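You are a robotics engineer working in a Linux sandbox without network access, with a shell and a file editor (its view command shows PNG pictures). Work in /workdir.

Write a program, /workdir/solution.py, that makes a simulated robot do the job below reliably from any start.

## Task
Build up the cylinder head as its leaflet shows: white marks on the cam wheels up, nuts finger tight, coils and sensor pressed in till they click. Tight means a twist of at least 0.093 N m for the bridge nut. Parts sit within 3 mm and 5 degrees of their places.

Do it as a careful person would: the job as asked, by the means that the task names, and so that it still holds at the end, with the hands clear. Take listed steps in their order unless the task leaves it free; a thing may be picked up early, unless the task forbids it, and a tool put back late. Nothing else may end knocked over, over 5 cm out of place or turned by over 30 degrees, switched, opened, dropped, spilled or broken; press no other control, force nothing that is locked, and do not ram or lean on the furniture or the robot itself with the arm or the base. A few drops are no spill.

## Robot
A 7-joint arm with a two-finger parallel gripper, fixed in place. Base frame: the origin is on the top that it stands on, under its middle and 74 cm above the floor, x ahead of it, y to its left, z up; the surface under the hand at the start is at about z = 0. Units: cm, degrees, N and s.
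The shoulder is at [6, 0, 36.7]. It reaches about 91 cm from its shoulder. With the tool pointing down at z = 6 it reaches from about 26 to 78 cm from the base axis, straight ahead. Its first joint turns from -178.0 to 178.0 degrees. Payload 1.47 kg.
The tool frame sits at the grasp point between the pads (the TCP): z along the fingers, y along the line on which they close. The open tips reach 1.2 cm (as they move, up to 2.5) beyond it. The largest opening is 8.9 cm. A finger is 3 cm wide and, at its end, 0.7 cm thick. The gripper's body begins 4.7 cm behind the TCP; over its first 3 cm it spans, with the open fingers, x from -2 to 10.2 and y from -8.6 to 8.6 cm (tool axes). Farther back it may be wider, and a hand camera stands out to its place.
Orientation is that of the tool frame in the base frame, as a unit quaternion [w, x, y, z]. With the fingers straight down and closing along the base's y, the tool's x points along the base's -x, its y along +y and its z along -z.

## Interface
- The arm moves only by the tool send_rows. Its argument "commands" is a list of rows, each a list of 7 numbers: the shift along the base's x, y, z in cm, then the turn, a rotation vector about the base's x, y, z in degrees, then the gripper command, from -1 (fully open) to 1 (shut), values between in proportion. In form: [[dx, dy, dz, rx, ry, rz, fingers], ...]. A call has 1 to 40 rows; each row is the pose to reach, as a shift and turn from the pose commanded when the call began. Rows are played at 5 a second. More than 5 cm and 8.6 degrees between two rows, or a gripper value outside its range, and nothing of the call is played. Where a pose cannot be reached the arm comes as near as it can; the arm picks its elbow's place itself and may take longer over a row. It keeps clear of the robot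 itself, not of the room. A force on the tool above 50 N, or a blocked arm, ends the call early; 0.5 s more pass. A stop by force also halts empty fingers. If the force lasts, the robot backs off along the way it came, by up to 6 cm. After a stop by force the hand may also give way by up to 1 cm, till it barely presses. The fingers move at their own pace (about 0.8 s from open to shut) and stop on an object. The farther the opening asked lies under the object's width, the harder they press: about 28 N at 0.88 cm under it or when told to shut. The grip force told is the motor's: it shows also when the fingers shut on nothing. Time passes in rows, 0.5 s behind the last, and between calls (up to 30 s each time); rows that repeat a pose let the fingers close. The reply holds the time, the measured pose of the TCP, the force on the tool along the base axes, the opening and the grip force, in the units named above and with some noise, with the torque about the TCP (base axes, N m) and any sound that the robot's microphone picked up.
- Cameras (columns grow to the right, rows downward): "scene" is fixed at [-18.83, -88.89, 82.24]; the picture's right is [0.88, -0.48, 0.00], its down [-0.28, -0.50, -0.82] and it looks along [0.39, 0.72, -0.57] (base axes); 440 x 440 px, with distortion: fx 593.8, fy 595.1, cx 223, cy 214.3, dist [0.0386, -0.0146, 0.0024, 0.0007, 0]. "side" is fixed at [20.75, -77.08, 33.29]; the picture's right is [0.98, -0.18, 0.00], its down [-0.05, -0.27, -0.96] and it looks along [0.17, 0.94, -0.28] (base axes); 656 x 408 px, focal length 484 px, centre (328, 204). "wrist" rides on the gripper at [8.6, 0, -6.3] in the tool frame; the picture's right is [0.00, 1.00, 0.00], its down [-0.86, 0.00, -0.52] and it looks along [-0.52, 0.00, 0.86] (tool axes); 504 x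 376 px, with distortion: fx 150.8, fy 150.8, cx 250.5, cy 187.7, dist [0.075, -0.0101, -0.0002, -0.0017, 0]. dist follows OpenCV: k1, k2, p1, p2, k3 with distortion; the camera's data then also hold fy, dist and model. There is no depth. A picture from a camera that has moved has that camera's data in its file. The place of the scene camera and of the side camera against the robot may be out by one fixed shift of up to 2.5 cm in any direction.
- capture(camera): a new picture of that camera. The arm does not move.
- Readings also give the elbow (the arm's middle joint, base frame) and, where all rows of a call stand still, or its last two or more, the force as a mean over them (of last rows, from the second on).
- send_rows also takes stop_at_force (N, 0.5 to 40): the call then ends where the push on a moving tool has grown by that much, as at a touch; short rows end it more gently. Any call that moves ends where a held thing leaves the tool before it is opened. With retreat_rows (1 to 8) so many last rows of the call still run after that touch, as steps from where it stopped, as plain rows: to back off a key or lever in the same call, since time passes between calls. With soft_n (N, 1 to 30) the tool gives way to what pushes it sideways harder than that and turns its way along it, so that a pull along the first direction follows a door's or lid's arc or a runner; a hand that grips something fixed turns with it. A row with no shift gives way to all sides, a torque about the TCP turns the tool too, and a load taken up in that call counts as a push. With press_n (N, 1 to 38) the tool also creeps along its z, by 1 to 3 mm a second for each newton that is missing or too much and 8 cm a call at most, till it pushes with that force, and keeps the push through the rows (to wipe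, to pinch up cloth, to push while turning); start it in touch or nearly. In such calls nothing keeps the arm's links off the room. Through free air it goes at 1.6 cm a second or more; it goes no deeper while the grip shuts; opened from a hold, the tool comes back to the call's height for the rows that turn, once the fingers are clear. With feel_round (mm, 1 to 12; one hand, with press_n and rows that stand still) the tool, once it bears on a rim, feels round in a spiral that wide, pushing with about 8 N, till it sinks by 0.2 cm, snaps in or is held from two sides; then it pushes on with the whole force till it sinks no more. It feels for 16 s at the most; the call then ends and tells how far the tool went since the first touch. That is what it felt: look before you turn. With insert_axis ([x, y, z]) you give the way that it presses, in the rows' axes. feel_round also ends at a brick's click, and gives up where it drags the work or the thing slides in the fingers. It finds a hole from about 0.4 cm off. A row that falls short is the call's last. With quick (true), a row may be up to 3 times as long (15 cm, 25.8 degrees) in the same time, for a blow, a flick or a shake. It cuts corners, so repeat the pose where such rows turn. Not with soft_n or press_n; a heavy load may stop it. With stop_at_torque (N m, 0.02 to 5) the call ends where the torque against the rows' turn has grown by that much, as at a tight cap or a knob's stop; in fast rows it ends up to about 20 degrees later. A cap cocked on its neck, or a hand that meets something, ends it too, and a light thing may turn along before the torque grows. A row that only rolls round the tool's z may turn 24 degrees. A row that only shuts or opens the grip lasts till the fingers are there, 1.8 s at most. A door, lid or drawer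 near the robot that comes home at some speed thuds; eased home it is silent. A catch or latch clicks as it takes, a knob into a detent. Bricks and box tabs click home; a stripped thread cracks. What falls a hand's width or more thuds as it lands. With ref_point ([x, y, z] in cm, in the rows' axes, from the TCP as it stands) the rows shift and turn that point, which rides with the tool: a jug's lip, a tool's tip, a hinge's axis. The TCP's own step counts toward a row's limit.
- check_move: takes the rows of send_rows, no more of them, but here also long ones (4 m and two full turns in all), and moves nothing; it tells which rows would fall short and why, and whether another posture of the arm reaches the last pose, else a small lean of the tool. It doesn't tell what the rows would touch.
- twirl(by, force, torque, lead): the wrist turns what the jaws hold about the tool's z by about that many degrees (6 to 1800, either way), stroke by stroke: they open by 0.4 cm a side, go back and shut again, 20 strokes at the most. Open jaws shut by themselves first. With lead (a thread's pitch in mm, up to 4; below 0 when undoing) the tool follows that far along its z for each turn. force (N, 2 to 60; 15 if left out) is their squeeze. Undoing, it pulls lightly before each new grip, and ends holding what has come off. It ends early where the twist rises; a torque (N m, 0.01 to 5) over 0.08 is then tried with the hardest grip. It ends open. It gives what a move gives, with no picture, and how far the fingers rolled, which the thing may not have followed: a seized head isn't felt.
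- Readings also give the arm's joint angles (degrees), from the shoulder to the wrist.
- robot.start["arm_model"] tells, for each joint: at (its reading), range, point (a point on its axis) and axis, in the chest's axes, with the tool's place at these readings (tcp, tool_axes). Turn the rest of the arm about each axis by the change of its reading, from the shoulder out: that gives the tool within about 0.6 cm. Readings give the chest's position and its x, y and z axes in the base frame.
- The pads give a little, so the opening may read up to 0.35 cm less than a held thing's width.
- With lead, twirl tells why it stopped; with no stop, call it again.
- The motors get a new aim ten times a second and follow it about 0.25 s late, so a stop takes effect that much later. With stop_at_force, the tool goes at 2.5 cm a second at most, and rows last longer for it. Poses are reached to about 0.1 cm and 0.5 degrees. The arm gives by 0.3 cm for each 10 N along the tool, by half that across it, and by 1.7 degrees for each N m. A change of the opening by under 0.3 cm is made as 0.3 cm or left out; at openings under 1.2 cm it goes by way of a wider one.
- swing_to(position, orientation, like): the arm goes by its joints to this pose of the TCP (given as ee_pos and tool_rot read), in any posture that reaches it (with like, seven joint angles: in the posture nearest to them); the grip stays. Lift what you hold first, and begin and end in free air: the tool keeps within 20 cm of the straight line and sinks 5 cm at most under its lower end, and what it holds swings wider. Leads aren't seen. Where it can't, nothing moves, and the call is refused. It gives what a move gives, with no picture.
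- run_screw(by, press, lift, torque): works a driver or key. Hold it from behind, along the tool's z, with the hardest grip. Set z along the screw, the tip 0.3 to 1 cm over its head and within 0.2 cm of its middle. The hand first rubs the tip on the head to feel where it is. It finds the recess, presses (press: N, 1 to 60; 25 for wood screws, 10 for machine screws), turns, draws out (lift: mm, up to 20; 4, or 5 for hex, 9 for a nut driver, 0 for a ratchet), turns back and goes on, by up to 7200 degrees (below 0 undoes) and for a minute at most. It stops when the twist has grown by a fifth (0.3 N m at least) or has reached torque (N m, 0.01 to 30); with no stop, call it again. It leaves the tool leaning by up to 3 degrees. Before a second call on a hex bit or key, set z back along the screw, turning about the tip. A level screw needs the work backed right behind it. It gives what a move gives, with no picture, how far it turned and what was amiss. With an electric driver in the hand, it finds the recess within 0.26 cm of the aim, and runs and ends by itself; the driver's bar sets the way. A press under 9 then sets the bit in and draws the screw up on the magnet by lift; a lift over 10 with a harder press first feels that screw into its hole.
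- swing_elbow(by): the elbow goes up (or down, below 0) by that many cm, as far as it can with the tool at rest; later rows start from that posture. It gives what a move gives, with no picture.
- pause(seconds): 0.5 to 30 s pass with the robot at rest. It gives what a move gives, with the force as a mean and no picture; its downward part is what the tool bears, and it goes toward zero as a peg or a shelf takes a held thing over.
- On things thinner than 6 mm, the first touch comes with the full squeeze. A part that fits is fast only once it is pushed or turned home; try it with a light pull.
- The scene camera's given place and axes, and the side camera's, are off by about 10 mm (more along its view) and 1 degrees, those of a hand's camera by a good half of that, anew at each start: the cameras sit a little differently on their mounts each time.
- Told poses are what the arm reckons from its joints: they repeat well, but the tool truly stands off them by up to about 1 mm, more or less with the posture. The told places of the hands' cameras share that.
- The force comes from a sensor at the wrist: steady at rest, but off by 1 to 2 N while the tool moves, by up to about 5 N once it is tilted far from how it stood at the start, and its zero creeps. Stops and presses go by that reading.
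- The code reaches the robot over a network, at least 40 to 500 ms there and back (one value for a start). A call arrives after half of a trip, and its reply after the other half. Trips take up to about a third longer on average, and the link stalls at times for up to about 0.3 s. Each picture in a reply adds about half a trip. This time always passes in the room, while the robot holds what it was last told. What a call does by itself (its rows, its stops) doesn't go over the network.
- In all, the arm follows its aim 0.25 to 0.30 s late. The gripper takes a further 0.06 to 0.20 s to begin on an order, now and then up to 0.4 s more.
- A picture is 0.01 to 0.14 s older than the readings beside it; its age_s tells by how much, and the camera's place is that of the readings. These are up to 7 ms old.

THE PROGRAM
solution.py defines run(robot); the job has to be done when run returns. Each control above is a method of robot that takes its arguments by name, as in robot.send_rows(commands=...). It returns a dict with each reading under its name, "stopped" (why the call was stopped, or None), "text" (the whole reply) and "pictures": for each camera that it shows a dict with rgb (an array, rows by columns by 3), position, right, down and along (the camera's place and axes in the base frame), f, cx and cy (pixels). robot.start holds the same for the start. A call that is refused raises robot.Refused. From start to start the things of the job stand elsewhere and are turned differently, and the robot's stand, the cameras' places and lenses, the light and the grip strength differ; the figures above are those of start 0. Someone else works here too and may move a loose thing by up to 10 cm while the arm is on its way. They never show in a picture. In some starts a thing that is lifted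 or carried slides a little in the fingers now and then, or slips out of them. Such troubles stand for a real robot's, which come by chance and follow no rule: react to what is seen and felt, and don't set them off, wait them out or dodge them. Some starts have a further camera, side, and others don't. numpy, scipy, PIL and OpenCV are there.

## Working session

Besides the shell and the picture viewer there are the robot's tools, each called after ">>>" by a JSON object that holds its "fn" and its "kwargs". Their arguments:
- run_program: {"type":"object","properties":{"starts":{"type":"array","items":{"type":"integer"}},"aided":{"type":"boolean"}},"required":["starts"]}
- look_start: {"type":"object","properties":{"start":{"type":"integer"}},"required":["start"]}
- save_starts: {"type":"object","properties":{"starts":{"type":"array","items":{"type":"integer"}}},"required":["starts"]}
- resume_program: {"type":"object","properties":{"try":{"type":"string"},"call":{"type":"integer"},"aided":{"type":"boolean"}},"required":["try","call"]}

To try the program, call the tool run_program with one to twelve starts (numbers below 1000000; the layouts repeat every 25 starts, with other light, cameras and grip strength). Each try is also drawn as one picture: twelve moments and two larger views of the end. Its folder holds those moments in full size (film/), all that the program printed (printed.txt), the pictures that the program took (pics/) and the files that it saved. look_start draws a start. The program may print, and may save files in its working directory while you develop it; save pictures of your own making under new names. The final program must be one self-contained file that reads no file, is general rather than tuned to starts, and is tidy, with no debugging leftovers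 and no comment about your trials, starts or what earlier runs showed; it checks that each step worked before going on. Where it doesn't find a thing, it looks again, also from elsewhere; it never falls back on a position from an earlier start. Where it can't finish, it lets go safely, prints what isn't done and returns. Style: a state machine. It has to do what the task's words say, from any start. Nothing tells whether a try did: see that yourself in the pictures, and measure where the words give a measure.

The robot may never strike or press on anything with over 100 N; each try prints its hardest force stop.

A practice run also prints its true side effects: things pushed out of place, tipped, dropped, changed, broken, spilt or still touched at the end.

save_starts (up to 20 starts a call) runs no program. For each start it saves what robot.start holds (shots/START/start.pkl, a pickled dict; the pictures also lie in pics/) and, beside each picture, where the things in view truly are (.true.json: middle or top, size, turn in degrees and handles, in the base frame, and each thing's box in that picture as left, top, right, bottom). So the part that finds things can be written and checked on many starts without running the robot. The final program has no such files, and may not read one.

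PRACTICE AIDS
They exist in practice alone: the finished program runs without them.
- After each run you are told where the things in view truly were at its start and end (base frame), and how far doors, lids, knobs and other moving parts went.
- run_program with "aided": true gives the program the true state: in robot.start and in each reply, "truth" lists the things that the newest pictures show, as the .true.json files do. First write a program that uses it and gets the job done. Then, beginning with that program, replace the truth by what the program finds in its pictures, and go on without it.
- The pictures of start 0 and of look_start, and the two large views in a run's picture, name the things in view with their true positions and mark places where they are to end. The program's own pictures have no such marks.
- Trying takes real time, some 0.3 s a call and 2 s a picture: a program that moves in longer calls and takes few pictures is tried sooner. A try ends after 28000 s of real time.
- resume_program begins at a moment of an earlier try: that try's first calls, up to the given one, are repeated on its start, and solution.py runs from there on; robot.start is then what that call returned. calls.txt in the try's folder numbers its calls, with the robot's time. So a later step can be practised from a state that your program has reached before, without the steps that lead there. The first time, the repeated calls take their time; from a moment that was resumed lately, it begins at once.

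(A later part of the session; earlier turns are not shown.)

```bash
cd /workdir && grep -E "^[a-z_]+:|lowered|pressed|  head|check|twirl|shut|heard|plan" runs/016_start0/printed.txt | grep -v "plan 15" | cut -c1-190 | sed -n 8,130p
```

```text
  head 0.58 [-0.03 -0.20] -0.27
  lowered True 0.70 [0.50 -0.80 -0.80] 2.81
  pressed {} -0.15 [0.02 0.03] [-1.90 -3.30 8.50] None
  check 0.87 [-0.05 -0.04 0.00]
  plan 2 tappet [22.3 -32.4 1.30]  1.26 w 2.80 lean 0 0
  shut 2.81 2.80 [-0.00 0.10 0.01] [0.90 -0.50 0.30]
  head 0.61 [0.05 -0.09] 0.01
  lowered False 0.01 [-0.40 -3.20 0.50] 2.81
  check 0.86 [0.01 -0.02 0.05]
  plan 3 tappet [56.8 -5.30 1.30]  2.14 w 2.80 lean 15 15
  shut 2.75 2.80 [-0.08 0.03 0.00] [1.10 -0.50 -0.20]
  head 0.57 [-0.06 -0.05] 0.12
  lowered True 0.89 [0.80 -0.70 -0.20] 2.75
  pressed {} -0.18 [-0.09 -0.04] [-2.40 -1.20 1.50] None
  check 0.64 [-0.03 -0.03 -0.15]
  plan 4 tappet [34.6 -16.01 1.30]  1.63 w 2.80 lean 0 0
  shut 2.81 2.80 [0.01 0.00 0.05] [0.70 -0.40 0.00]
  head 0.54 [0.03 -0.03] 0.11
  lowered True 0.80 [0.20 -0.80 0.30] 2.81
  pressed {} -0.22 [-0.07 -0.12] [-0.80 -2.90 0.80] None
  check 0.84 [0.01 -0.03 0.05]
  plan 5 tappet [33.9 -4.06 1.30]  1.24 w 2.80 lean 0 0
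  shut 2.81 2.80 [-0.06 0.02 0.04] [0.50 -0.20 0.10]
  head 0.51 [0.03 0.01] -0.07
  lowered True 0.87 [0.70 -0.30 0.20] 2.81
  pressed {} 0.85 [0.09 0.04] [-0.80 -0.70 7.60] None
  pressed {'feel_round': 5} -0.34 [0.06 -0.20] [0.50 -0.30 1.00] stopped in row 6: it sank and bears again, or is held from two sides; the commanded pose is now the measured one
  check 0.76 [0.01 -0.01 -0.02]
  plan 6 tappet [21.6 -22.1 2.30]  2.24 w 2.80 lean 15 15
  shut 2.81 2.80 [0.04 -0.00 -0.01] [0.70 -0.50 0.10]
  head 0.53 [0.08 0.04] 0.15
  lowered True 0.99 [0.60 -0.30 0.10] 2.81
  pressed {} 0.96 [0.05 -0.02] [-1.20 -2.30 7.20] None
  pressed {'feel_round': 5} -0.22 [-0.10 -0.27] [0.60 -0.30 -0.30] stopped in row 6: it sank and bears again, or is held from two sides; the commanded pose is now the measured one
  check 0.97 [0.02 -0.04 -0.02]
  plan 7 tappet [29.1 1.68 1.30]  1.75 w 2.80 lean 0 0
  shut 2.81 2.80 [-0.04 -0.01 0.04] [0.70 -0.10 -0.20]
  head 0.56 [0.06 -0.01] -0.00
  lowered True 0.94 [0.40 -0.30 0.10] 2.81
  pressed {} 0.94 [0.05 0.06] [-2.40 -2.00 9.00] None
  pressed {'feel_round': 5} -0.29 [-0.02 -0.18] [0.50 0.00 -0.60] stopped in row 6: it sank and bears again, or is held from two sides; the commanded pose is now the measured one
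  check 0.97 [0.01 -0.03 0.00]
  plan 8 inlet camshaft [30.6 57.1 4.09]  1.11 w 3.70 lean 2 0
  shut 3.81 3.70 [0.02 0.00 -0.11] [0.30 -0.60 0.60]
  head 0.59 [0.08 -0.11] -0.09
  lowered True 0.23 [0.40 -0.10 -7.00] 3.81
  check 0.69 [-0.01 -0.08 0.01]
  plan 9 exhaust camshaft [39.7 58.6 4.08]  0.90 w 3.70 lean 2 0
  shut 3.83 3.70 [0.01 -0.02 -0.02] [0.60 -0.10 0.20]
  head 0.57 [-0.02 -0.10] 0.02
  lowered True 0.14 [0.50 0.00 -4.10] 3.83
  check 0.71 [0.00 -0.10 -0.00]
  plan 10 bridge [15.46 38.2 1.05]  0.73 w 2.00 lean 0 0
  shut 2.00 2.00 [0.03 -0.05 0.01] [1.10 -0.20 1.20]
  head 0.58 [-0.07 -0.15] 0.05
  lowered True 1.98 [1.70 1.40 -2.00] 2.00
  pressed {} 0.24 [0.05 0.01] [0.20 -0.30 2.50] None
  check 0.78 [0.00 -0.18 0.16]
  plan 11 bridge [16.11 50.4 1.05]  1.43 w 2.00 lean 0 0
  shut 2.00 2.00 [0.01 0.03 0.06] [0.80 -0.30 0.00]
  head 0.70 [-0.05 0.08] -0.02
  lowered True 2.75 [0.90 -0.10 -0.90] 2.00
  pressed {} 1.18 [0.05 -0.06] [2.50 2.30 -0.20] None
  pressed {'feel_round': 5} 0.05 [-0.00 0.07] [5.20 -6.70 3.90] None
  check 0.69 [0.01 0.08 0.19]
  plan 12 nut [44.3 19.43 0.45]  1.15 w 1.40 lean 0 0
  shut 1.27 1.40 [0.07 0.08 0.01] [0.70 -0.20 -0.10]
  head 0.51 [0.04 -0.09] -0.10
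  lowered True 0.43 [0.90 0.00 -0.20] 1.27
  pressed {} 0.40 [0.02 0.09] [-0.60 -2.30 9.50] None
  pressed {'feel_round': 5} 0.17 [0.21 0.46] [-6.20 -2.50 10.60] None
  twirl [-0.16 -0.10 -0.08] [41.7 0.70 19.70 147.9 2.90 40.5 154.1] 2.05 mean force: [0.81, 0.22, -0.59] torque: [-0.01, 0.12, 0.0] finger_gap: 2.05 grip_force: 0.1 joint angles: [41.7, 0.7,
  twirl [-0.22 -0.23 -0.19] [34.7 0.60 26.8 148.4 2.60 40.0 154.8] 2.16 mean force: [0.63, 0.37, -0.37] torque: [-0.01, 0.08, 0.02] finger_gap: 2.16 grip_force: 0.0 joint angles: [34.7, 0.6,
  twirl [-0.12 -0.15 -0.46] [31.4 1.40 29.5 148.1 3.30 39.7 20.4] 2.13 mean force: [0.8, 0.23, -0.26] torque: [0.01, 0.12, 0.01] finger_gap: 2.13 grip_force: 0.1 joint angles: [31.4, 1.4, 29
  check 0.82 [0.07 0.02 0.34]
  plan 13 nut [51.7 -6.02 0.45]  1.30 w 1.40 lean 0 0
  shut 1.49 1.40 [0.02 0.05 0.08] [0.60 -0.30 -0.10]
  head 0.70 [-0.11 0.12] -0.01
  lowered True 0.13 [0.50 0.50 0.10] 1.43
  twirl [0.08 -0.03 -0.28] [9.00 -11.50 13.40 163.5 0.40 26.3 51.9] 2.24 mean force: [0.43, 0.36, -0.3] torque: [0.0, 0.04, -0.01] finger_gap: 2.24 grip_force: 0.1 joint angles: [9.0, -11.5,
  twirl [-0.03 0.06 -0.51] [5.60 -11.10 17.40 163.6 1.00 25.8 52.6] 2.13 mean force: [0.44, 0.3, -0.19] torque: [0.05, 0.05, 0.0] finger_gap: 2.13 grip_force: 0.1 joint angles: [5.6, -11.1, 
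  twirl [-0.03 0.06 -0.85] [3.80 -10.50 19.40 163.7 0.80 25.0 53.3] 2.13 mean force: [0.41, 0.15, -0.31] torque: [0.07, 0.07, -0.01] finger_gap: 2.13 grip_force: 0.1 joint angles: [3.8, -10.
  twirl [-0.03 0.07 -0.88] [0.80 -10.60 22.8 163.6 1.90 25.0 74.0] 2.13 mean force: [0.38, 0.36, -0.31] torque: [0.01, 0.06, -0.01] finger_gap: 2.13 grip_force: 0.0 joint angles: [0.8, -10.6
  check 0.76 [0.01 0.06 0.12]
  plan 14 nut [50.5 -16.64 0.45]  1.84 w 1.40 lean 0 0
pick: the coil is not where it was
  plan 14 nut [50.6 -16.56 0.45]  1.85 w 1.40 lean 0 0
pick: the coil is not where it was
  plan 14 nut [50.6 -16.60 0.45]  2.35 w 1.40 lean 0 0
pick: the coil board is not where it was
  plan 14 nut [50.5 -16.62 0.45]  2.36 w 1.40 lean 0 0
pick: the coil is not where it was
  plan 14 nut [50.6 -16.61 0.45]  2.49 w 1.40 lean 0 0
pick: the coil is not where it was
  plan 14 nut [50.6 -16.57 0.45]  2.85 w 1.40 lean 0 0
pick: the coil board is not where it was
  plan 14 nut [14.55 -24.0 0.45]  2.62 w 1.40 lean 0 0
  shut 1.49 1.40 [-0.02 0.02 -0.02] [0.10 0.20 0.30]
  head 0.67 [-0.15 -0.06] -0.00
  lowered True 0.26 [0.20 0.10 -0.20] 1.32
  twirl [0.03 -0.02 -0.22] [31.6 7.80 13.40 140.4 0.60 32.7 44.7] 2.13 mean force: [0.05, -0.27, -0.29] torque: [0.15, 0.02, 0.0] finger_gap: 2.13 grip_force: 0.2 joint angles: [31.6, 7.8, 1
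  twirl [0.10 -0.02 -0.41] [27.8 8.40 16.70 140.4 1.10 32.3 44.1] 2.13 mean force: [-0.2, -0.37, -0.22] torque: [0.14, 0.02, 0.01] finger_gap: 2.13 grip_force: 0.1 joint angles: [27.8, 8.4, 
  twirl [0.00 -0.04 -0.80] [26.7 8.80 17.70 140.9 1.80 31.1 43.6] 2.13 mean force: [0.19, -0.04, -0.32] torque: [0.12, 0.04, 0.0] finger_gap: 2.13 grip_force: 0.2 joint angles: [26.7, 8.8, 1
  twirl [0.03 -0.03 -0.83] [27.6 8.90 16.90 140.7 1.10 31.3 49.9] 2.13 mean force: [-0.07, -0.08, -0.1] torque: [0.11, 0.0, 0.01] finger_gap: 2.13 grip_force: 0.1 joint angles: [27.6, 8.9, 1
  check 0.76 [0.09 -0.06 0.27]
pick: the coil is not where it was
pick: the coil is not where it was
pick: the coil board is not where it was
pick: the coil board is not where it was
pick: the coil is not where it was
pick: the coil is not where it was
pick: the coil board is not where it was
pick: the coil is not where it was
pick: the coil is not where it was
pick: the coil is not where it was
pick: the coil board is not where it was
pick: the coil board is not where it was
pick: the coil is not where it was
```

```bash
cd /workdir && ls && wc -l src/*.py dev/*.py
```

```text
__pycache__
build.sh
core.py
dev
pics
runs
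shots
solution.py
src
start0
v
    19 src/00_head.py
   211 src/10_geometry.py
   130 src/20_robot.py
   228 src/30_things.py
   125 src/40_view.py
    99 src/50_fit.py
   183 src/55_search.py
   117 src/60_paths.py
   226 src/62_grips.py
    48 src/63_scene.py
   153 src/64_plans.py
    46 src/65_viewpoints.py
   126 src/70_arm.py
   376 src/80_job.py
    28 dev/ba.py
    10 dev/d1.py
    24 dev/d2.py
     5 dev/d3.py
    12 dev/d4.py
    14 dev/d5.py
    19 dev/e1.py
    19 dev/e2.py
     8 dev/e3.py
    25 dev/f1.py
    34 dev/f2.py
    18 dev/f3.py
    40 dev/f4.py
    34 dev/f5.py
    24 dev/f6.py
    50 dev/geo.py
    56 dev/log.py
    19 dev/m1.py
    48 dev/m2.py
    20 dev/m3.py
    22 dev/m4.py
    22 dev/mos.py
    29 dev/p1.py
    34 dev/p2.py
     8 dev/p3.py
    12 dev/p4.py
    25 dev/p5.py
    35 dev/s1.py
    65 dev/vis.py
    65 dev/xlib.py
    41 dev/ylib.py
  2952 total
```

```bash
cd /workdir && cat src/00_head.py src/10_geometry.py src/20_robot.py src/30_things.py
```

```text
"""Builds up a cylinder head as its leaflet shows.

The job is a state machine (see Job). It surveys the bench with the wrist camera, measures the head and
the camera's mounting, and then fits the parts in the leaflet's order. Each part is looked at again before
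it is gripped, is checked in the fingers and at its seat, and is set down and gripped anew where the first
grip does not allow fitting it. Units: cm, degrees, N.
"""
import heapq
import itertools
from dataclasses import dataclass, field, replace
from enum import Enum, auto
from functools import cached_property, lru_cache

import cv2
import numpy as np
from scipy.spatial import ConvexHull
from scipy.spatial.transform import Rotation

X, Y, Z = np.eye(3)


# ---------------------------------------------------------------------------------------------------------
# Poses (4 x 4 matrices, or stacks of them) and solids
# ---------------------------------------------------------------------------------------------------------

def shift(x=0.0, y=0.0, z=0.0):
    x, y, z = np.broadcast_arrays(x, y, z)
    pose = np.tile(np.eye(4), x.shape + (1, 1))
    pose[..., :3, 3] = np.stack([x, y, z], -1)
    return pose


def turn(axis, degrees=1.0):
    """A turn about an axis through the origin; the axis's length scales the angle."""
    vector = np.radians(degrees)[..., None] * np.asarray(axis, float)
    pose = np.tile(np.eye(4), vector.shape[:-1] + (1, 1))
    pose[..., :3, :3] = Rotation.from_rotvec(vector.reshape(-1, 3)).as_matrix().reshape(pose[..., :3, :3].shape)
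    return pose


def inverse(pose):
    return np.linalg.inv(pose)


def apply(pose, points):
    return np.asarray(points, float) @ np.swapaxes(pose[..., :3, :3], -1, -2) + (
        pose[..., None, :3, 3] if np.ndim(points) > 1 else pose[..., :3, 3])


def moved(pose, offset):
    """The pose shifted along the base axes."""
    return shift(*np.moveaxis(np.asarray(offset, float), -1, 0)) @ pose


def turn_between(start, end):
    """Rotation vector, in degrees about the base axes, that leads from one pose to the other."""
    return Rotation.from_matrix(end[..., :3, :3] @ np.swapaxes(start[..., :3, :3], -1, -2)).as_rotvec(degrees=True)


def blend(start, end, shares):
    """Poses on the straight way between two poses."""
    shares = np.asarray(shares, float)
    poses = turn(turn_between(start, end), shares) @ start
    poses[..., :3, 3] = start[:3, 3] + shares[..., None] * (end[:3, 3] - start[:3, 3])
    return poses


def length(vectors):
    return np.linalg.norm(vectors, axis=-1)


def unit(vectors):
    return vectors / np.maximum(length(vectors), 1e-9)[..., None]


def wrap(degrees, period=360.0):
    return (degrees + period / 2) % period - period / 2


def heading(vector):
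    return np.degrees(np.arctan2(vector[..., 1], vector[..., 0]))


def angle_between(a, b):
    return np.degrees(np.arccos(np.clip(np.sum(unit(a) * unit(b), -1), -1, 1)))


def spread(low, high, step):
    """Evenly spaced values from low to high, at most a step apart."""
    if high - low < 1e-6:
        return np.array([(low + high) / 2])
    return np.linspace(low, high, int(np.ceil((high - low) / step - 1e-6)) + 1)


def product(*axes):
    """All combinations of the given values, as one flat array for each axis."""
    return [values.ravel() for values in np.meshgrid(*axes, indexing="ij")]


@dataclass
class Solid:
    """A box, or a cylinder round its own z axis, centred on its pose."""
    pose: np.ndarray
    half: np.ndarray
    round: bool = False

    def at(self, pose):
        return Solid(pose @ self.pose, self.half, self.round)

    def grown(self, margin):
        return Solid(self.pose, self.half + margin, self.round)

    def local(self, points):
        return (points - self.pose[:3, 3]) @ self.pose[:3, :3]

    def distance(self, points):
        """Signed distance of the points from the surface."""
        local = np.abs(self.local(points))
        if self.round:
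            over = [np.hypot(local[..., 0], local[..., 1]) - self.half[0], local[..., 2] - self.half[2]]
        else:
            over = [local[..., k] - self.half[k] for k in range(3)]
        return np.sqrt(sum(np.maximum(o, 0) ** 2 for o in over)) + np.minimum(np.maximum.reduce(over), 0)

    def entry(self, eye, rays):
        """How many of its own lengths each ray from the eye goes till it meets the solid; infinite if it misses."""
        start, way = self.local(eye), rays @ self.pose[:3, :3] + 1e-9
        near, far = -(np.copysign(self.half, way) + start) / way, (np.copysign(self.half, way) - start) / way
        enter, leave = np.maximum.reduce(near.T), np.minimum.reduce(far.T)
        if self.round:
            a, b = way[:, 0] ** 2 + way[:, 1] ** 2, way[:, :2] @ start[:2]
            root = np.sqrt(np.maximum(b * b - a * (start[:2] @ start[:2] - self.half[0] ** 2), 0))
            enter, leave = np.maximum(enter, (-b - root) / a), np.minimum(leave, (-b + root) / a)
        return np.where((enter < leave) & (leave > 0), enter, np.inf)

    def edges(self, eye, step):
        """Points on the edges, and on a cylinder's outline as the eye sees it, and the edges' directions there."""
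        def inner(half):
            return spread(-half, half, step / 2 if half < step else step)[1:-1]

        if self.round:
            radius, eye = self.half[0], self.local(eye)
            count = max(16, int(2 * np.pi * radius / step))
            rim, rim_z = product(np.arange(count) * 2 * np.pi / count, np.unique([-self.half[2], self.half[2]]))
            opening = np.arccos(min(radius / length(eye[:2] + 1e-9), 1.0))
            side, side_z = product(np.arctan2(eye[1], eye[0]) + np.array([-opening, opening]), inner(self.half[2]))
            angle = np.r_[rim, side]
            points = np.stack([radius * np.cos(angle), radius * np.sin(angle), np.r_[rim_z, side_z]], -1)
            ways = np.r_[np.cross(Z, points[:len(rim)]) / radius, np.tile(Z, (len(side), 1))]
        else:
            lines = [np.stack(product(*[inner(h) if k == axis else np.unique([-h, h]) for k, h in enumerate(self.half)]), -1)
                     for axis in range(3)]
            points, ways = np.concatenate(lines), np.repeat(np.eye(3), [len(line) for line in lines], 0)
        return apply(self.pose, points), ways @ self.pose[:3, :3].T

    def balls(self, largest=1.5):
        """Rows of (x, y, z, radius): balls that line the solid from within."""
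        radius = min(self.half.min(), largest)
        inner = self.half - radius
        if self.round:
            count = max(1, int(np.ceil(2 * np.pi * inner[0] / (1.2 * radius))))
            angle, z = product(np.arange(count) * 2 * np.pi / count, spread(-inner[2], inner[2], 1.2 * radius))
            centres = np.stack([inner[0] * np.cos(angle), inner[0] * np.sin(angle), z], -1)
        else:
            centres = np.stack(product(*[spread(-h, h, 1.4 * radius) for h in inner]), -1)
            centres = centres[(np.abs(centres) > inner - 1e-6).any(-1)]
        return np.c_[apply(self.pose, centres), np.full(len(centres), radius)]


def box(xs, ys, zs):
    spans = np.array([xs, ys, zs], float)
    return Solid(shift(*spans.mean(1)), np.abs(spans[:, 1] - spans[:, 0]) / 2)


def cylinder(radius, zs, x=0.0, y=0.0):
    return Solid(shift(x, y, np.mean(zs)), np.array([radius, radius, abs(zs[1] - zs[0]) / 2]), True)


def circle(radius, z, x=0.0, y=0.0):
    return cylinder(radius, (z, z), x, y)


def rod(radius, xs, y=0.0, z=0.0):
    return cylinder(radius, xs).at(shift(0, y, z) @ turn(Y, 90.0))


def lattice(xs=0.0, ys=0.0, zs=0.0):
    return np.stack(product(xs, ys, zs), -1).astype(float)


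def ring(radius, z, count=8):
    return apply(turn(Z, np.arange(count) * 360.0 / count), [radius, 0, z])


def placed(solids, pose):
    return [solid.at(pose) for solid in solids]


def hidden(eye, points, solids):
    """Which of the points lie behind a solid, as the eye sees them."""
    covered = np.zeros(len(points), bool)
    if len(points) and solids:
        rays = points - eye
        middles, sizes = np.array([s.pose[:3, 3] for s in solids]) - eye, length(np.array([s.half for s in solids]))
        nearest = np.clip(middles @ rays.T / np.sum(rays ** 2, 1), 0, 1)[..., None] * rays
        for k in np.flatnonzero(length(nearest - middles[:, None]).min(1) < sizes):
            covered |= solids[k].entry(eye, rays) < 1
    return covered


def balls_of(solids):
    return np.concatenate([solid.balls() for solid in solids])


def clearance(centres, radii, solids, enough=6.0):
    """For each set of balls (last but one axis), the least gap to the solids; gaps over `enough` are cut off."""
    flat = centres.reshape(-1, 3)
    radii = np.broadcast_to(radii, centres.shape[:-1]).ravel()
    gaps = np.full(len(flat), float(enough))
    reach = enough + radii.max()
    low, high = flat.min(0) - reach, flat.max(0) + reach
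    for solid in solids:
        middle, extent = solid.pose[:3, 3], np.abs(solid.pose[:3, :3]) @ solid.half
        if (middle + extent < low).any() or (middle - extent > high).any():
            continue
        near = np.flatnonzero(np.abs(flat[:, 2] - middle[2]) < extent[2] + reach)
        for axis in (0, 1):
            near = near[np.abs(flat[near, axis] - middle[axis]) < extent[axis] + reach]
        gaps[near] = np.minimum(gaps[near], solid.distance(flat[near]) - radii[near])
    return gaps.reshape(centres.shape[:-1]).min(-1)


# ---------------------------------------------------------------------------------------------------------
# The robot's shape and kinematics
# ---------------------------------------------------------------------------------------------------------

SHOULDER = np.array([6.0, 0.0, 36.7])
UPPER_ARM = np.array([5.25, 0.0, 29.3])
FOREARM = np.array([-7.75, 0.0, 34.25])
WRIST_TO_TCP = np.array([-7.6, 0.0, 24.68])
JOINT_AXES = (Z, Y, Z, Y, Z, Y, Z)
JOINT_LIMITS = np.array([[-175, 175], [-116, 118], [-175, 175], [-3, 181], [-175, 175], [-95, 178], [-175, 175]])
FULL_GAP = 8.9
POINTING_DOWN = turn(X, 180.0)
CAMERA_MOUNT = shift(8.6, 0, -6.3) @ turn(Y, -31.1) @ turn(Z, 90.0)

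BENCH = box((-150, 150), (-150, 150), (-5, 0))
STAND = [box((-13.6, 13.6), (-13.1, 22.1), (7, 10)), cylinder(11.2, (0, 7)), cylinder(3.2, (10, 150), -10, 17),
         cylinder(7.0, (10, 27), 6), cylinder(6.4, (27, 42), 6)]

# Balls (x, y, z, radius) on the links, by the number of the joint that carries them.
LINK_BALLS = {
    1: [(0, 0, 0, 5.6), (0, 5, 0, 5.6), (0, 9, 0, 5.4)],
    2: [(0, 9.5, 5, 4.8), (0, 9, 11.5, 4.8), (0, 4.5, 12, 4.8), (0, 0, 12, 4.8), (0, 0, 18, 4.8), (1.5, 0, 24, 5)],
    4: [(0, 0, 0, 5.2), (0, -4, 0, 5), (0, -8, 0, 4.8), (-4, -8, 1, 4.4), (-7.75, -7, 3, 4.4), (-7.75, -3, 6, 4.4),
        (-7.75, 0, 10, 4.4), (-7.75, 0, 16, 4.4)],
    5: [(0, 0, -13, 4.2), (0, -4, -10, 4.2), (0, -7.5, -6, 4), (0, -8, 0, 4), (0, -4, 0, 4)],
    6: [(0, 0, 0, 4.2), (-4, 0, 0, 4), (-7.6, 0, -0.5, 4), (-7.6, 0, 3, 4), (-7.6, 0, 6.5, 4)],
}


def tip_reach(gap):
    """How far the finger tips stand beyond the TCP at this opening."""
    return float(np.interp(gap, [0, 0.9, 1.8, 3.1, 4.5, 5.6, 6.7, 7.8, 8.9],
                           [2.45, 2.5, 2.53, 2.48, 2.38, 2.2, 1.96, 1.65, 1.23]))


@lru_cache(maxsize=None)
def finger_solids(gap):
    tip, face = tip_reach(gap), gap / 2
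    elbow_y, elbow_z = np.interp(gap, [0, 2.2, 8.9], [4.5, 5.3, 7.8]), np.interp(gap, [0, 2.2, 8.9], [-4.9, -5.3, -7.5])
    link = np.array([0, elbow_y - face - 1.2, elbow_z - tip + 4.8])
    one = [box((-1.55, 1.55), (face, face + 0.7), (tip - 4.3, tip)),
           box((-1.0, 1.0), (face + 0.3, face + 1.3), (tip - 4.3, tip - 1.3)),
           box((-1.3, 1.3), (face, face + 1.9), (tip - 5.6, tip - 4.0)),
           box((-1.1, 1.1), (-0.6, length(link) + 0.9), (-0.8, 0.8)).at(
               shift(0, face + 1.2, tip - 4.8) @ turn(X, np.degrees(np.arctan2(link[2], link[1]))))]
    return one + [solid.at(turn(Z, 180.0)) for solid in one]


PALM = [box((-2.6, 2.6), (-5.3, 5.3), (-10, -4.7)), box((-3.7, 3.7), (-5.3, 5.3), (-16.3, -9.5)),
        box((-5.8, -3.0), (-1.4, 1.4), (-12.7, -8.1))]
CAMERA_BODY = [box((-1.8, 1.8), (-1.6, 1.6), (-2.9, 0.3)).at(CAMERA_MOUNT),
               box((0, 6.5), (-0.6, 0.6), (-0.6, 0.6)).at(shift(3.3, 0, -12.9) @ turn(Y, -37.0))]


@lru_cache(maxsize=None)
def finger_balls(gap):
    """Balls on the two finger tips and balls on the rest of the hand, in the tool frame."""
    fingers = balls_of(finger_solids(gap))
    tips = fingers[:, 2] > tip_reach(gap) - 3.0
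    corners = lattice(BOTH * 1.55, np.outer(BOTH, gap / 2 + np.array([0, 0.7])).ravel(), tip_reach(gap))
    return np.r_[fingers[tips], np.c_[corners, np.zeros(8)]], np.concatenate([fingers[~tips], balls_of(PALM + CAMERA_BODY)])


def link_frames(joints):
    """The frames behind each of the seven joints; the last one is the tool's."""
    offsets = (SHOULDER, 0 * X, 0 * X, UPPER_ARM, FOREARM, 0 * X, WRIST_TO_TCP)
    frames, frame = [], np.eye(4)
    for k in range(7):
        frame = frame @ shift(*offsets[k]) @ turn(JOINT_AXES[k], joints[..., k] + (180.0 if k == 6 else 0.0))
        frames.append(frame)
    return frames


def tool_pose(joints):
    return link_frames(np.asarray(joints, float))[-1]


def postures(tools, rolls):
    """All joint solutions for the tool poses (n) at the given angles of the last joint (m), as (n, 4 m, 7).

    Solutions that do not exist are NaN.
    """
    hand = tools[:, None, :3, :3] @ turn(Z, 180.0 - rolls)[:, :3, :3]
    reach = tools[:, None, :3, 3] - hand @ WRIST_TO_TCP - SHOULDER
    upper, fore = length(UPPER_ARM), length(FOREARM)
    stretched = np.arctan2(UPPER_ARM[0], UPPER_ARM[2]) - np.arctan2(FOREARM[0], FOREARM[2])
    seen = np.einsum("nmij,nmi->nmj", hand, reach)
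    found = []
    with np.errstate(invalid="ignore"):
        q4 = stretched + np.arccos((length(reach) ** 2 - upper ** 2 - fore ** 2) / (2 * upper * fore))
        along = UPPER_ARM[0] * np.sin(q4) + UPPER_ARM[2] * np.cos(q4) + FOREARM[2]
        opening = np.arccos(along / np.hypot(seen[..., 0], seen[..., 2]))
        for side in (1, -1):
            q6 = side * opening - np.arctan2(seen[..., 0], seen[..., 2])
            q5 = np.pi - np.arctan2(seen[..., 1], np.cos(q6) * seen[..., 0] + np.sin(q6) * seen[..., 2])
            c4, s4, c5, s5, c6, s6 = (f(q) for q in (q4, q5, q6) for f in (np.cos, np.sin))
            up = np.stack([c6 * c5 * -s4 - s6 * c4, s5 * s4, s6 * c5 * -s4 + c6 * c4], -1)
            across = np.stack([c6 * s5, c5, s6 * s5], -1)
            up, across = (np.einsum("nmij,nmj->nmi", hand, vector) for vector in (up, across))
            q1, q2 = np.arctan2(up[..., 1], up[..., 0]), np.arccos(np.clip(up[..., 2], -1, 1))
            q3 = np.arctan2(across[..., 2], -np.cross(across, up)[..., 2])
            for a, b, c in ((q1, q2, q3), (q1 + np.pi, -q2, q3 + np.pi)):
                found.append(np.stack([a, b, c, q4, q5, q6, np.radians(rolls) + 0 * q4], -1))
    joints = np.degrees(np.concatenate(found, 1))
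    joints[..., [0, 2, 4, 5]] = wrap(joints[..., [0, 2, 4, 5]])
    return joints


def limit_margin(joints):
    return np.minimum(joints - JOINT_LIMITS[:, 0], JOINT_LIMITS[:, 1] - joints).min(-1)


def posture_cost(joints):
    """Low for postures with the elbow up and room left in each joint; infinite for impossible ones."""
    margin = limit_margin(joints)
    swivel = np.abs(np.sin(np.radians(joints[..., 1])) * np.sin(np.radians(joints[..., 2])))
    cost = (np.abs(joints[..., 2]) / 150 + 1.5 * swivel + np.abs(joints[..., 4]) / 150
            + np.maximum(12 - margin, 0) / 8 + np.maximum(np.abs(joints[..., 6]) - 130, 0) / 60
            + np.maximum(55 - joints[..., 3], 0) / 15)
    return np.where((margin > 2) & (joints[..., 3] > 33), cost, np.inf)


def arm_balls(joints):
    """Centres (..., n, 3) and radii (n) of the balls on the links, and the joint that carries each."""
    frames = link_frames(joints)
    centres = [apply(frames[k - 1], np.array(balls)[:, :3]) for k, balls in LINK_BALLS.items()]
    radii, carriers = np.array([(ball[3], k) for k, balls in LINK_BALLS.items() for ball in balls]).T
    return np.concatenate(centres, -2), radii, carriers


# ---------------------------------------------------------------------------------------------------------
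# The things on the bench
# ---------------------------------------------------------------------------------------------------------

Colour = Enum("Colour", "BENCH PINE GREY DULL DARK WHITE RED BLUE GREEN ORANGE")


@dataclass
class Mark:
    """Points, in a thing's frame, that show a colour in every picture or, if not `present`, never do.

    `share` is the part of them that can be seen at a time.
    """
    colour: Colour
    points: np.ndarray
    present: bool = True
    share: float = 1.0


@dataclass(eq=False)
class Rest:
    """A way to stand or lie, how far height, roll and pitch may differ from it, and how high a holder encloses it."""
    pose: np.ndarray
    slack: tuple = (0.0, 0.0, 0.0)
    enclosed: float = 0.0


@dataclass(eq=False)
class Kind:
    """What a thing is like. `outlines` are the edges that show in pictures, `grain` the size of its marks.

    The first of its `rests` is the way that it is put down on the bench.
    """
    name: str
    solids: list
    outlines: list
    marks: list
    grain: float
    rests: tuple = (Rest(np.eye(4)),)

    @cached_property
    def balls(self):
        return balls_of(self.solids)

    @cached_property
    def middle(self):
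        return (self.balls[:, :3].min(0) + self.balls[:, :3].max(0)) / 2

    @cached_property
    def size(self):
        """How far it reaches from its middle."""
        return np.max(length(self.balls[:, :3] - self.middle) + self.balls[:, 3])

    @cached_property
    def is_round(self):
        return all(solid.round and length(solid.pose[:2, 3]) < 1e-6 for solid in self.solids)


@dataclass(eq=False)
class Thing:
    kind: Kind
    pose: np.ndarray
    rest: Rest = None
    score: float = 0.0

    @property
    def solids(self):
        return placed(self.kind.solids, self.pose)

    @property
    def middle(self):
        return apply(self.pose, self.kind.middle)


BOTH = np.array([-1.0, 1.0])


def frame_points(x, y, z, step):
    """Points on a level rectangle round the z axis."""
    return np.r_[lattice(spread(-x, x, step), BOTH * y, z), lattice(BOTH * x, spread(-y, y, step)[1:-1], z)]


def lying(height, pitch=0.0):
    """The pose of a round part whose z axis lies along the bench, its origin at that height."""
    return shift(0, 0, height) @ turn(Y, 90.0 - pitch)


# The head's frame: origin on the bench under the deck's middle, x toward the sensor's boss, y toward "EX".
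BORES = lattice([-6.1, -2.3, 2.3, 6.1], BOTH * 4.2, 7.0)
WELLS = lattice(BOTH * 4.2, 0, 7.0)
STUDS = lattice(BOTH * 9.6, BOTH * 6.63, 12.5)
BOSS = np.array([12.9, 0.0, 8.2])


def head_kind():
    deck = box((-10.55, 10.55), (-7.85, 7.85), (0, 7))
    walls = [box(BOTH + end * 9.57, ys, (7, 9.6)) for end in BOTH for ys in ((-7.75, -5.43), (-3, 3), (5.43, 7.75))]
    saddles = [box(BOTH + end * 9.57, (-7, 7), (7, 8.4)) for end in BOTH]
    studs = [cylinder(0.37, (9.6, z), x, y) for x, y, z in STUDS]
    boss = cylinder(1.6, (4.5, BOSS[2]), BOSS[0])
    flanks = [box((-11, 11), (-7.85, 7.85), (0, 6.6)), box((-7.5, 7.5), (-9.6, 9.6), (1.5, 5.5))]
    holes = ([circle(1.43, z, x, y) for x, y, z in BORES] + [circle(1.05, z, x, y) for x, y, z in WELLS]
             + [circle(radius, 7, 0, y) for y in BOTH * 6.45 for radius in (1.07, 0.6)]
             + [circle(radius, BOSS[2], BOSS[0]) for radius in (1.6, 0.93)])
    marks = [Mark(Colour.GREY, np.r_[lattice(0, 0, 4), frame_points(9.3, 6.5, 4, 5)]),
             Mark(Colour.GREY, np.r_[frame_points(12.5, 10.5, 7, 6), frame_points(6, 4, 12, 6)], False),
             Mark(Colour.GREY, np.r_[frame_points(9.6, 7, 6.5, 4), lattice(BOTH * 9.6, [-6.6, 0, 6.6], 9)]),
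             Mark(Colour.GREY, lattice([12.3, 13.5], BOTH * 0.6, 7.5))]
    return Kind("cylinder head", [deck, *walls, *saddles, *studs, boss, *flanks], walls + studs + holes, marks, 1.5)


def leaflet_kind():
    """Its frame: origin at the middle of its foot, x toward the reader."""
    lean = turn(Y, -30.0)
    sheet = box((-0.3, 0), (-21, 21), (0, 30.3)).at(lean)
    marks = [Mark(Colour.WHITE, apply(lean, lattice(0, [0, -18, -9, 9, 18], [2, 14, 27]))),
             Mark(Colour.BENCH, np.r_[lattice(2.5, spread(-20, 20, 5)), lattice([-2, -6], BOTH * 24)]),
             Mark(Colour.WHITE, apply(lean, lattice(0, spread(-19.5, 19.5, 5), 1.2)))]
    prop = [box((-20, -6), (-21, 21), (0, 9)), box((-20, -11), (-21, 21), (9, 18))]
    return Kind("leaflet", [sheet, *prop], [sheet], marks, 2.0)


def slab_kind(name, x, y, z):
    slab = box((-x, x), (-y, y), (0, z))
    marks = [Mark(Colour.PINE, np.r_[lattice(0, 0, z / 2), frame_points(x - 0.9, y - 0.9, z - 0.3, 4)]),
             Mark(Colour.PINE, lattice(spread(-x, x, 4), BOTH * (y + 1.5), z), False),
             Mark(Colour.PINE, lattice(BOTH * (x + 1.5), spread(-y, y, 3), z), False)]
    return Kind(name, [slab], [slab], marks, 1.2)


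def rack_kind():
    spine = box((-9.5, 9.5), (-2.05, 2.05), (0, 0.8))
    bars = [box(BOTH * 0.8 + end * 9.57, ys, (0, z)) for end in BOTH
            for ys, z in (((-7, 7), 2.7), ((-7, -5.9), 4), ((-3.3, 3.3), 4), ((5.9, 7), 4))]
    outlines = [spine] + [box(BOTH * 0.8 + end * 9.57, (-7, 7), (0, 4)) for end in BOTH]
    marks = [Mark(Colour.PINE, lattice([0, -6, -3, 3, 6], [0, -1.2, 1.2], 0.6)),
             Mark(Colour.PINE, lattice(BOTH * 9.57, [-6.4, -2.2, 0, 2.2, 6.4], 3.2)),
             Mark(Colour.PINE, np.r_[lattice(spread(-6, 6, 3), BOTH * 3.5, 0.8), frame_points(12, 9, 3, 6)], False)]
    return Kind("camshaft rack", [spine, *bars], outlines, marks, 1.0)


def tappet_kind():
    body = cylinder(1.4, (0, 2.6))
    marks = [Mark(Colour.GREY, np.r_[lattice(0, 0, 2.6), ring(0.95, 2.6, 6)]), Mark(Colour.GREY, ring(2.1, 2.6), False)]
    return Kind("tappet", [body], [circle(1.39, 2.6), circle(1.15, 2.6)], marks, 0.5, (Rest(shift()), Rest(shift(z=1.0), enclosed=1.5)))


def camshaft_kind(name, colour):
    """Its frame: x along the shaft from the wheel to the tail, z toward the white mark."""
    lobes = [-4.0, -0.25, 4.4, 8.25]
    wheel, white_mark = rod(3.1, (-12.05, -11.05)), box((-12.7, -11.0), (-0.3, 0.3), (1.5, 3.15))
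    shaft = ([rod(1.6, BOTH * 0.15 + x) for x in (-8.9, -6.1)] + [rod(1.5, BOTH * 0.65 + x) for x in lobes]
             + [rod(1.18, (-8.9, -6.1)), rod(1.18, (10.55, 12.7)), rod(1.02, (-11.1, 10.6))])
    noses = [rod(0.85, BOTH * 0.65 + x, 1.35 * side) for x, side in zip(lobes, (1, 1, -1, -1))]
    marks = [Mark(colour, apply(shift(-11.55) @ turn(Y, 90.0), np.roll(ring(2.3, 0, 10), -2, 0))),
             Mark(Colour.GREY, lattice(spread(-8, 12, 2))),
             Mark(Colour.GREY, np.r_[lattice([-2.1, 2.1, 6.3, 11], BOTH * 2.2), lattice(14.2, [-1, 0, 1])], False)]
    rests = [Rest(shift(z=2.3) @ turn(Y, 4.5), (0.3, 10, 2)), Rest(shift(z=4.0), (0.3, 10, 2)),
             Rest(shift(z=4.2) @ turn(Y, -5.0), (1.5, 10, 7))]
    return Kind(name, [wheel, *shaft, *noses], [wheel, white_mark, *shaft, *noses], marks, 0.8, rests)


def bridge_kind():
    parts = [box((-5.9, 5.9), (-0.98, 0.98), (0, 2.1))] + [cylinder(1.0, (0, 2.1), end * 6.63) for end in BOTH]
    holes = [circle(0.42, 2.1, end * 6.63) for end in BOTH]
    marks = [Mark(Colour.GREY, lattice([0, -1.8, 1.8, -3.6, 3.6, -5.4, 5.4], 0, 1.8)),
             Mark(Colour.GREY, lattice(spread(-6, 6, 3), BOTH * 2.2, 2.1), False),
             Mark(Colour.GREY, lattice(BOTH * 7.1, BOTH * 0.4, 1.9)),
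             Mark(Colour.GREY, lattice(BOTH * 8.8, [-1, 0, 1], 2.1), False)]
    return Kind("bridge", parts, parts + holes, marks, 0.8)


def nut_kind():
    parts = [cylinder(0.8, (0, 0.25)), cylinder(0.7, (0.25, 1.3))]
    marks = [Mark(Colour.DARK, np.r_[lattice(0, 0, 0.65), ring(0.35, 0.65, 4)]), Mark(Colour.DARK, ring(1.6, 0.9), False),
             Mark(Colour.GREY, ring(1.8, 0.9), False)]
    return Kind("nut", parts, parts, marks, 0.4)


def coil_kind():
    """Its frame, like the sensor's: origin at the tip, z along the body."""
    parts = [cylinder(1.0, (0, 2.6)), cylinder(1.0, (2.6, 9.75)), cylinder(1.43, (9.75, 12.45)), cylinder(0.8, (12.45, 13.6)),
             cylinder(1.5, (10.1, 10.78))]
    marks = [Mark(Colour.DULL, lattice(0, 0, [11.7, 0.7, 1.3, 1.9]), share=0.8),
             Mark(Colour.ORANGE, ring(1.45, 10.45, 12), share=0.25),
             Mark(Colour.GREY, lattice(0, 0, [*spread(3.5, 9, 1.2), 11.7, 12.9]), share=0.55),
             Mark(Colour.GREY, lattice(0, BOTH * 2.1, [1, 4, 7]), False)]
    rests = [Rest(lying(0.95, 3.3), (0.5, 0, 6)), Rest(shift()), Rest(shift(z=1.0), (0.6, 1, 1), 3.6)]
    return Kind("coil", parts, parts, marks, 0.7, rests)


def sensor_kind():
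    parts = [cylinder(0.8, (0, 2.4)), cylinder(1.3, (2.4, 4.3)), cylinder(0.8, (4.3, 5.5)), cylinder(0.85, (1.53, 1.88))]
    marks = [Mark(Colour.GREEN, np.r_[lattice(0, 0, [3.4, 4.8]), ring(0.7, 3.4, 4)]), Mark(Colour.GREY, lattice(0, 0, [0.4, 0.8])),
             Mark(Colour.GREEN, np.r_[lattice(0, 0, [0.3, 6.6]), lattice(0, BOTH * 2.1, 3.4)], False)]
    rests = [Rest(lying(1.3), (0.2, 0, 8)), Rest(lying(2.6), (0.5, 0, 12)), Rest(shift()), Rest(shift(z=1.2), (0.3, 1, 1), 3.6)]
    return Kind("sensor", parts, parts, marks, 0.5, rests)


HEAD, LEAFLET, RACK = head_kind(), leaflet_kind(), rack_kind()
TRAY, BOARD = slab_kind("tappet tray", 12.0, 5.8, 1.5), slab_kind("coil board", 10.5, 3.4, 3.6)
INLET_CAM, EXHAUST_CAM = camshaft_kind("inlet camshaft", Colour.BLUE), camshaft_kind("exhaust camshaft", Colour.RED)
TAPPET, BRIDGE, NUT, COIL, SENSOR = tappet_kind(), bridge_kind(), nut_kind(), coil_kind(), sensor_kind()

# How many there are of each loose thing, in the order of looking for them, and the score from which a find counts.
STOCK = {TRAY: (1, 0.5), BOARD: (1, 0.5), RACK: (1, 0.45), INLET_CAM: (1, 0.45), EXHAUST_CAM: (1, 0.45), SENSOR: (1, 0.47),
         COIL: (2, 0.5), BRIDGE: (2, 0.62), TAPPET: (8, 0.52), NUT: (4, 0.66)}


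@dataclass(eq=False)
class Seat:
    """A part's place in the head's frame.

    The part can first touch the head `entry` above that pose, and is let go when it is at most `release` above it.
    """
    kind: Kind
    pose: np.ndarray
    entry: float
    release: float = 0.0


SEATS = ([Seat(TAPPET, shift(x, y, 5.4), 1.6, 0.6) for x, y, _ in BORES]
         + [Seat(INLET_CAM, shift(-2.07, -4.2, 9.6), 1.8), Seat(EXHAUST_CAM, shift(-2.07, 4.2, 9.6), 1.8)]
         + [Seat(BRIDGE, shift(x, 0, 9.6) @ turn(Z, 90.0), 2.9) for x in BOTH * 9.6]
         + [Seat(NUT, shift(x, y, 11.7), 0.8, 0.8) for x, y, _ in STUDS[[0, 3, 1, 2]]]
         + [Seat(COIL, shift(x, y, 2.7), 4.3, 0.3) for x, y, _ in WELLS] + [Seat(SENSOR, shift(BOSS[0], 0, 5.8), 2.4, 0.5)])
```

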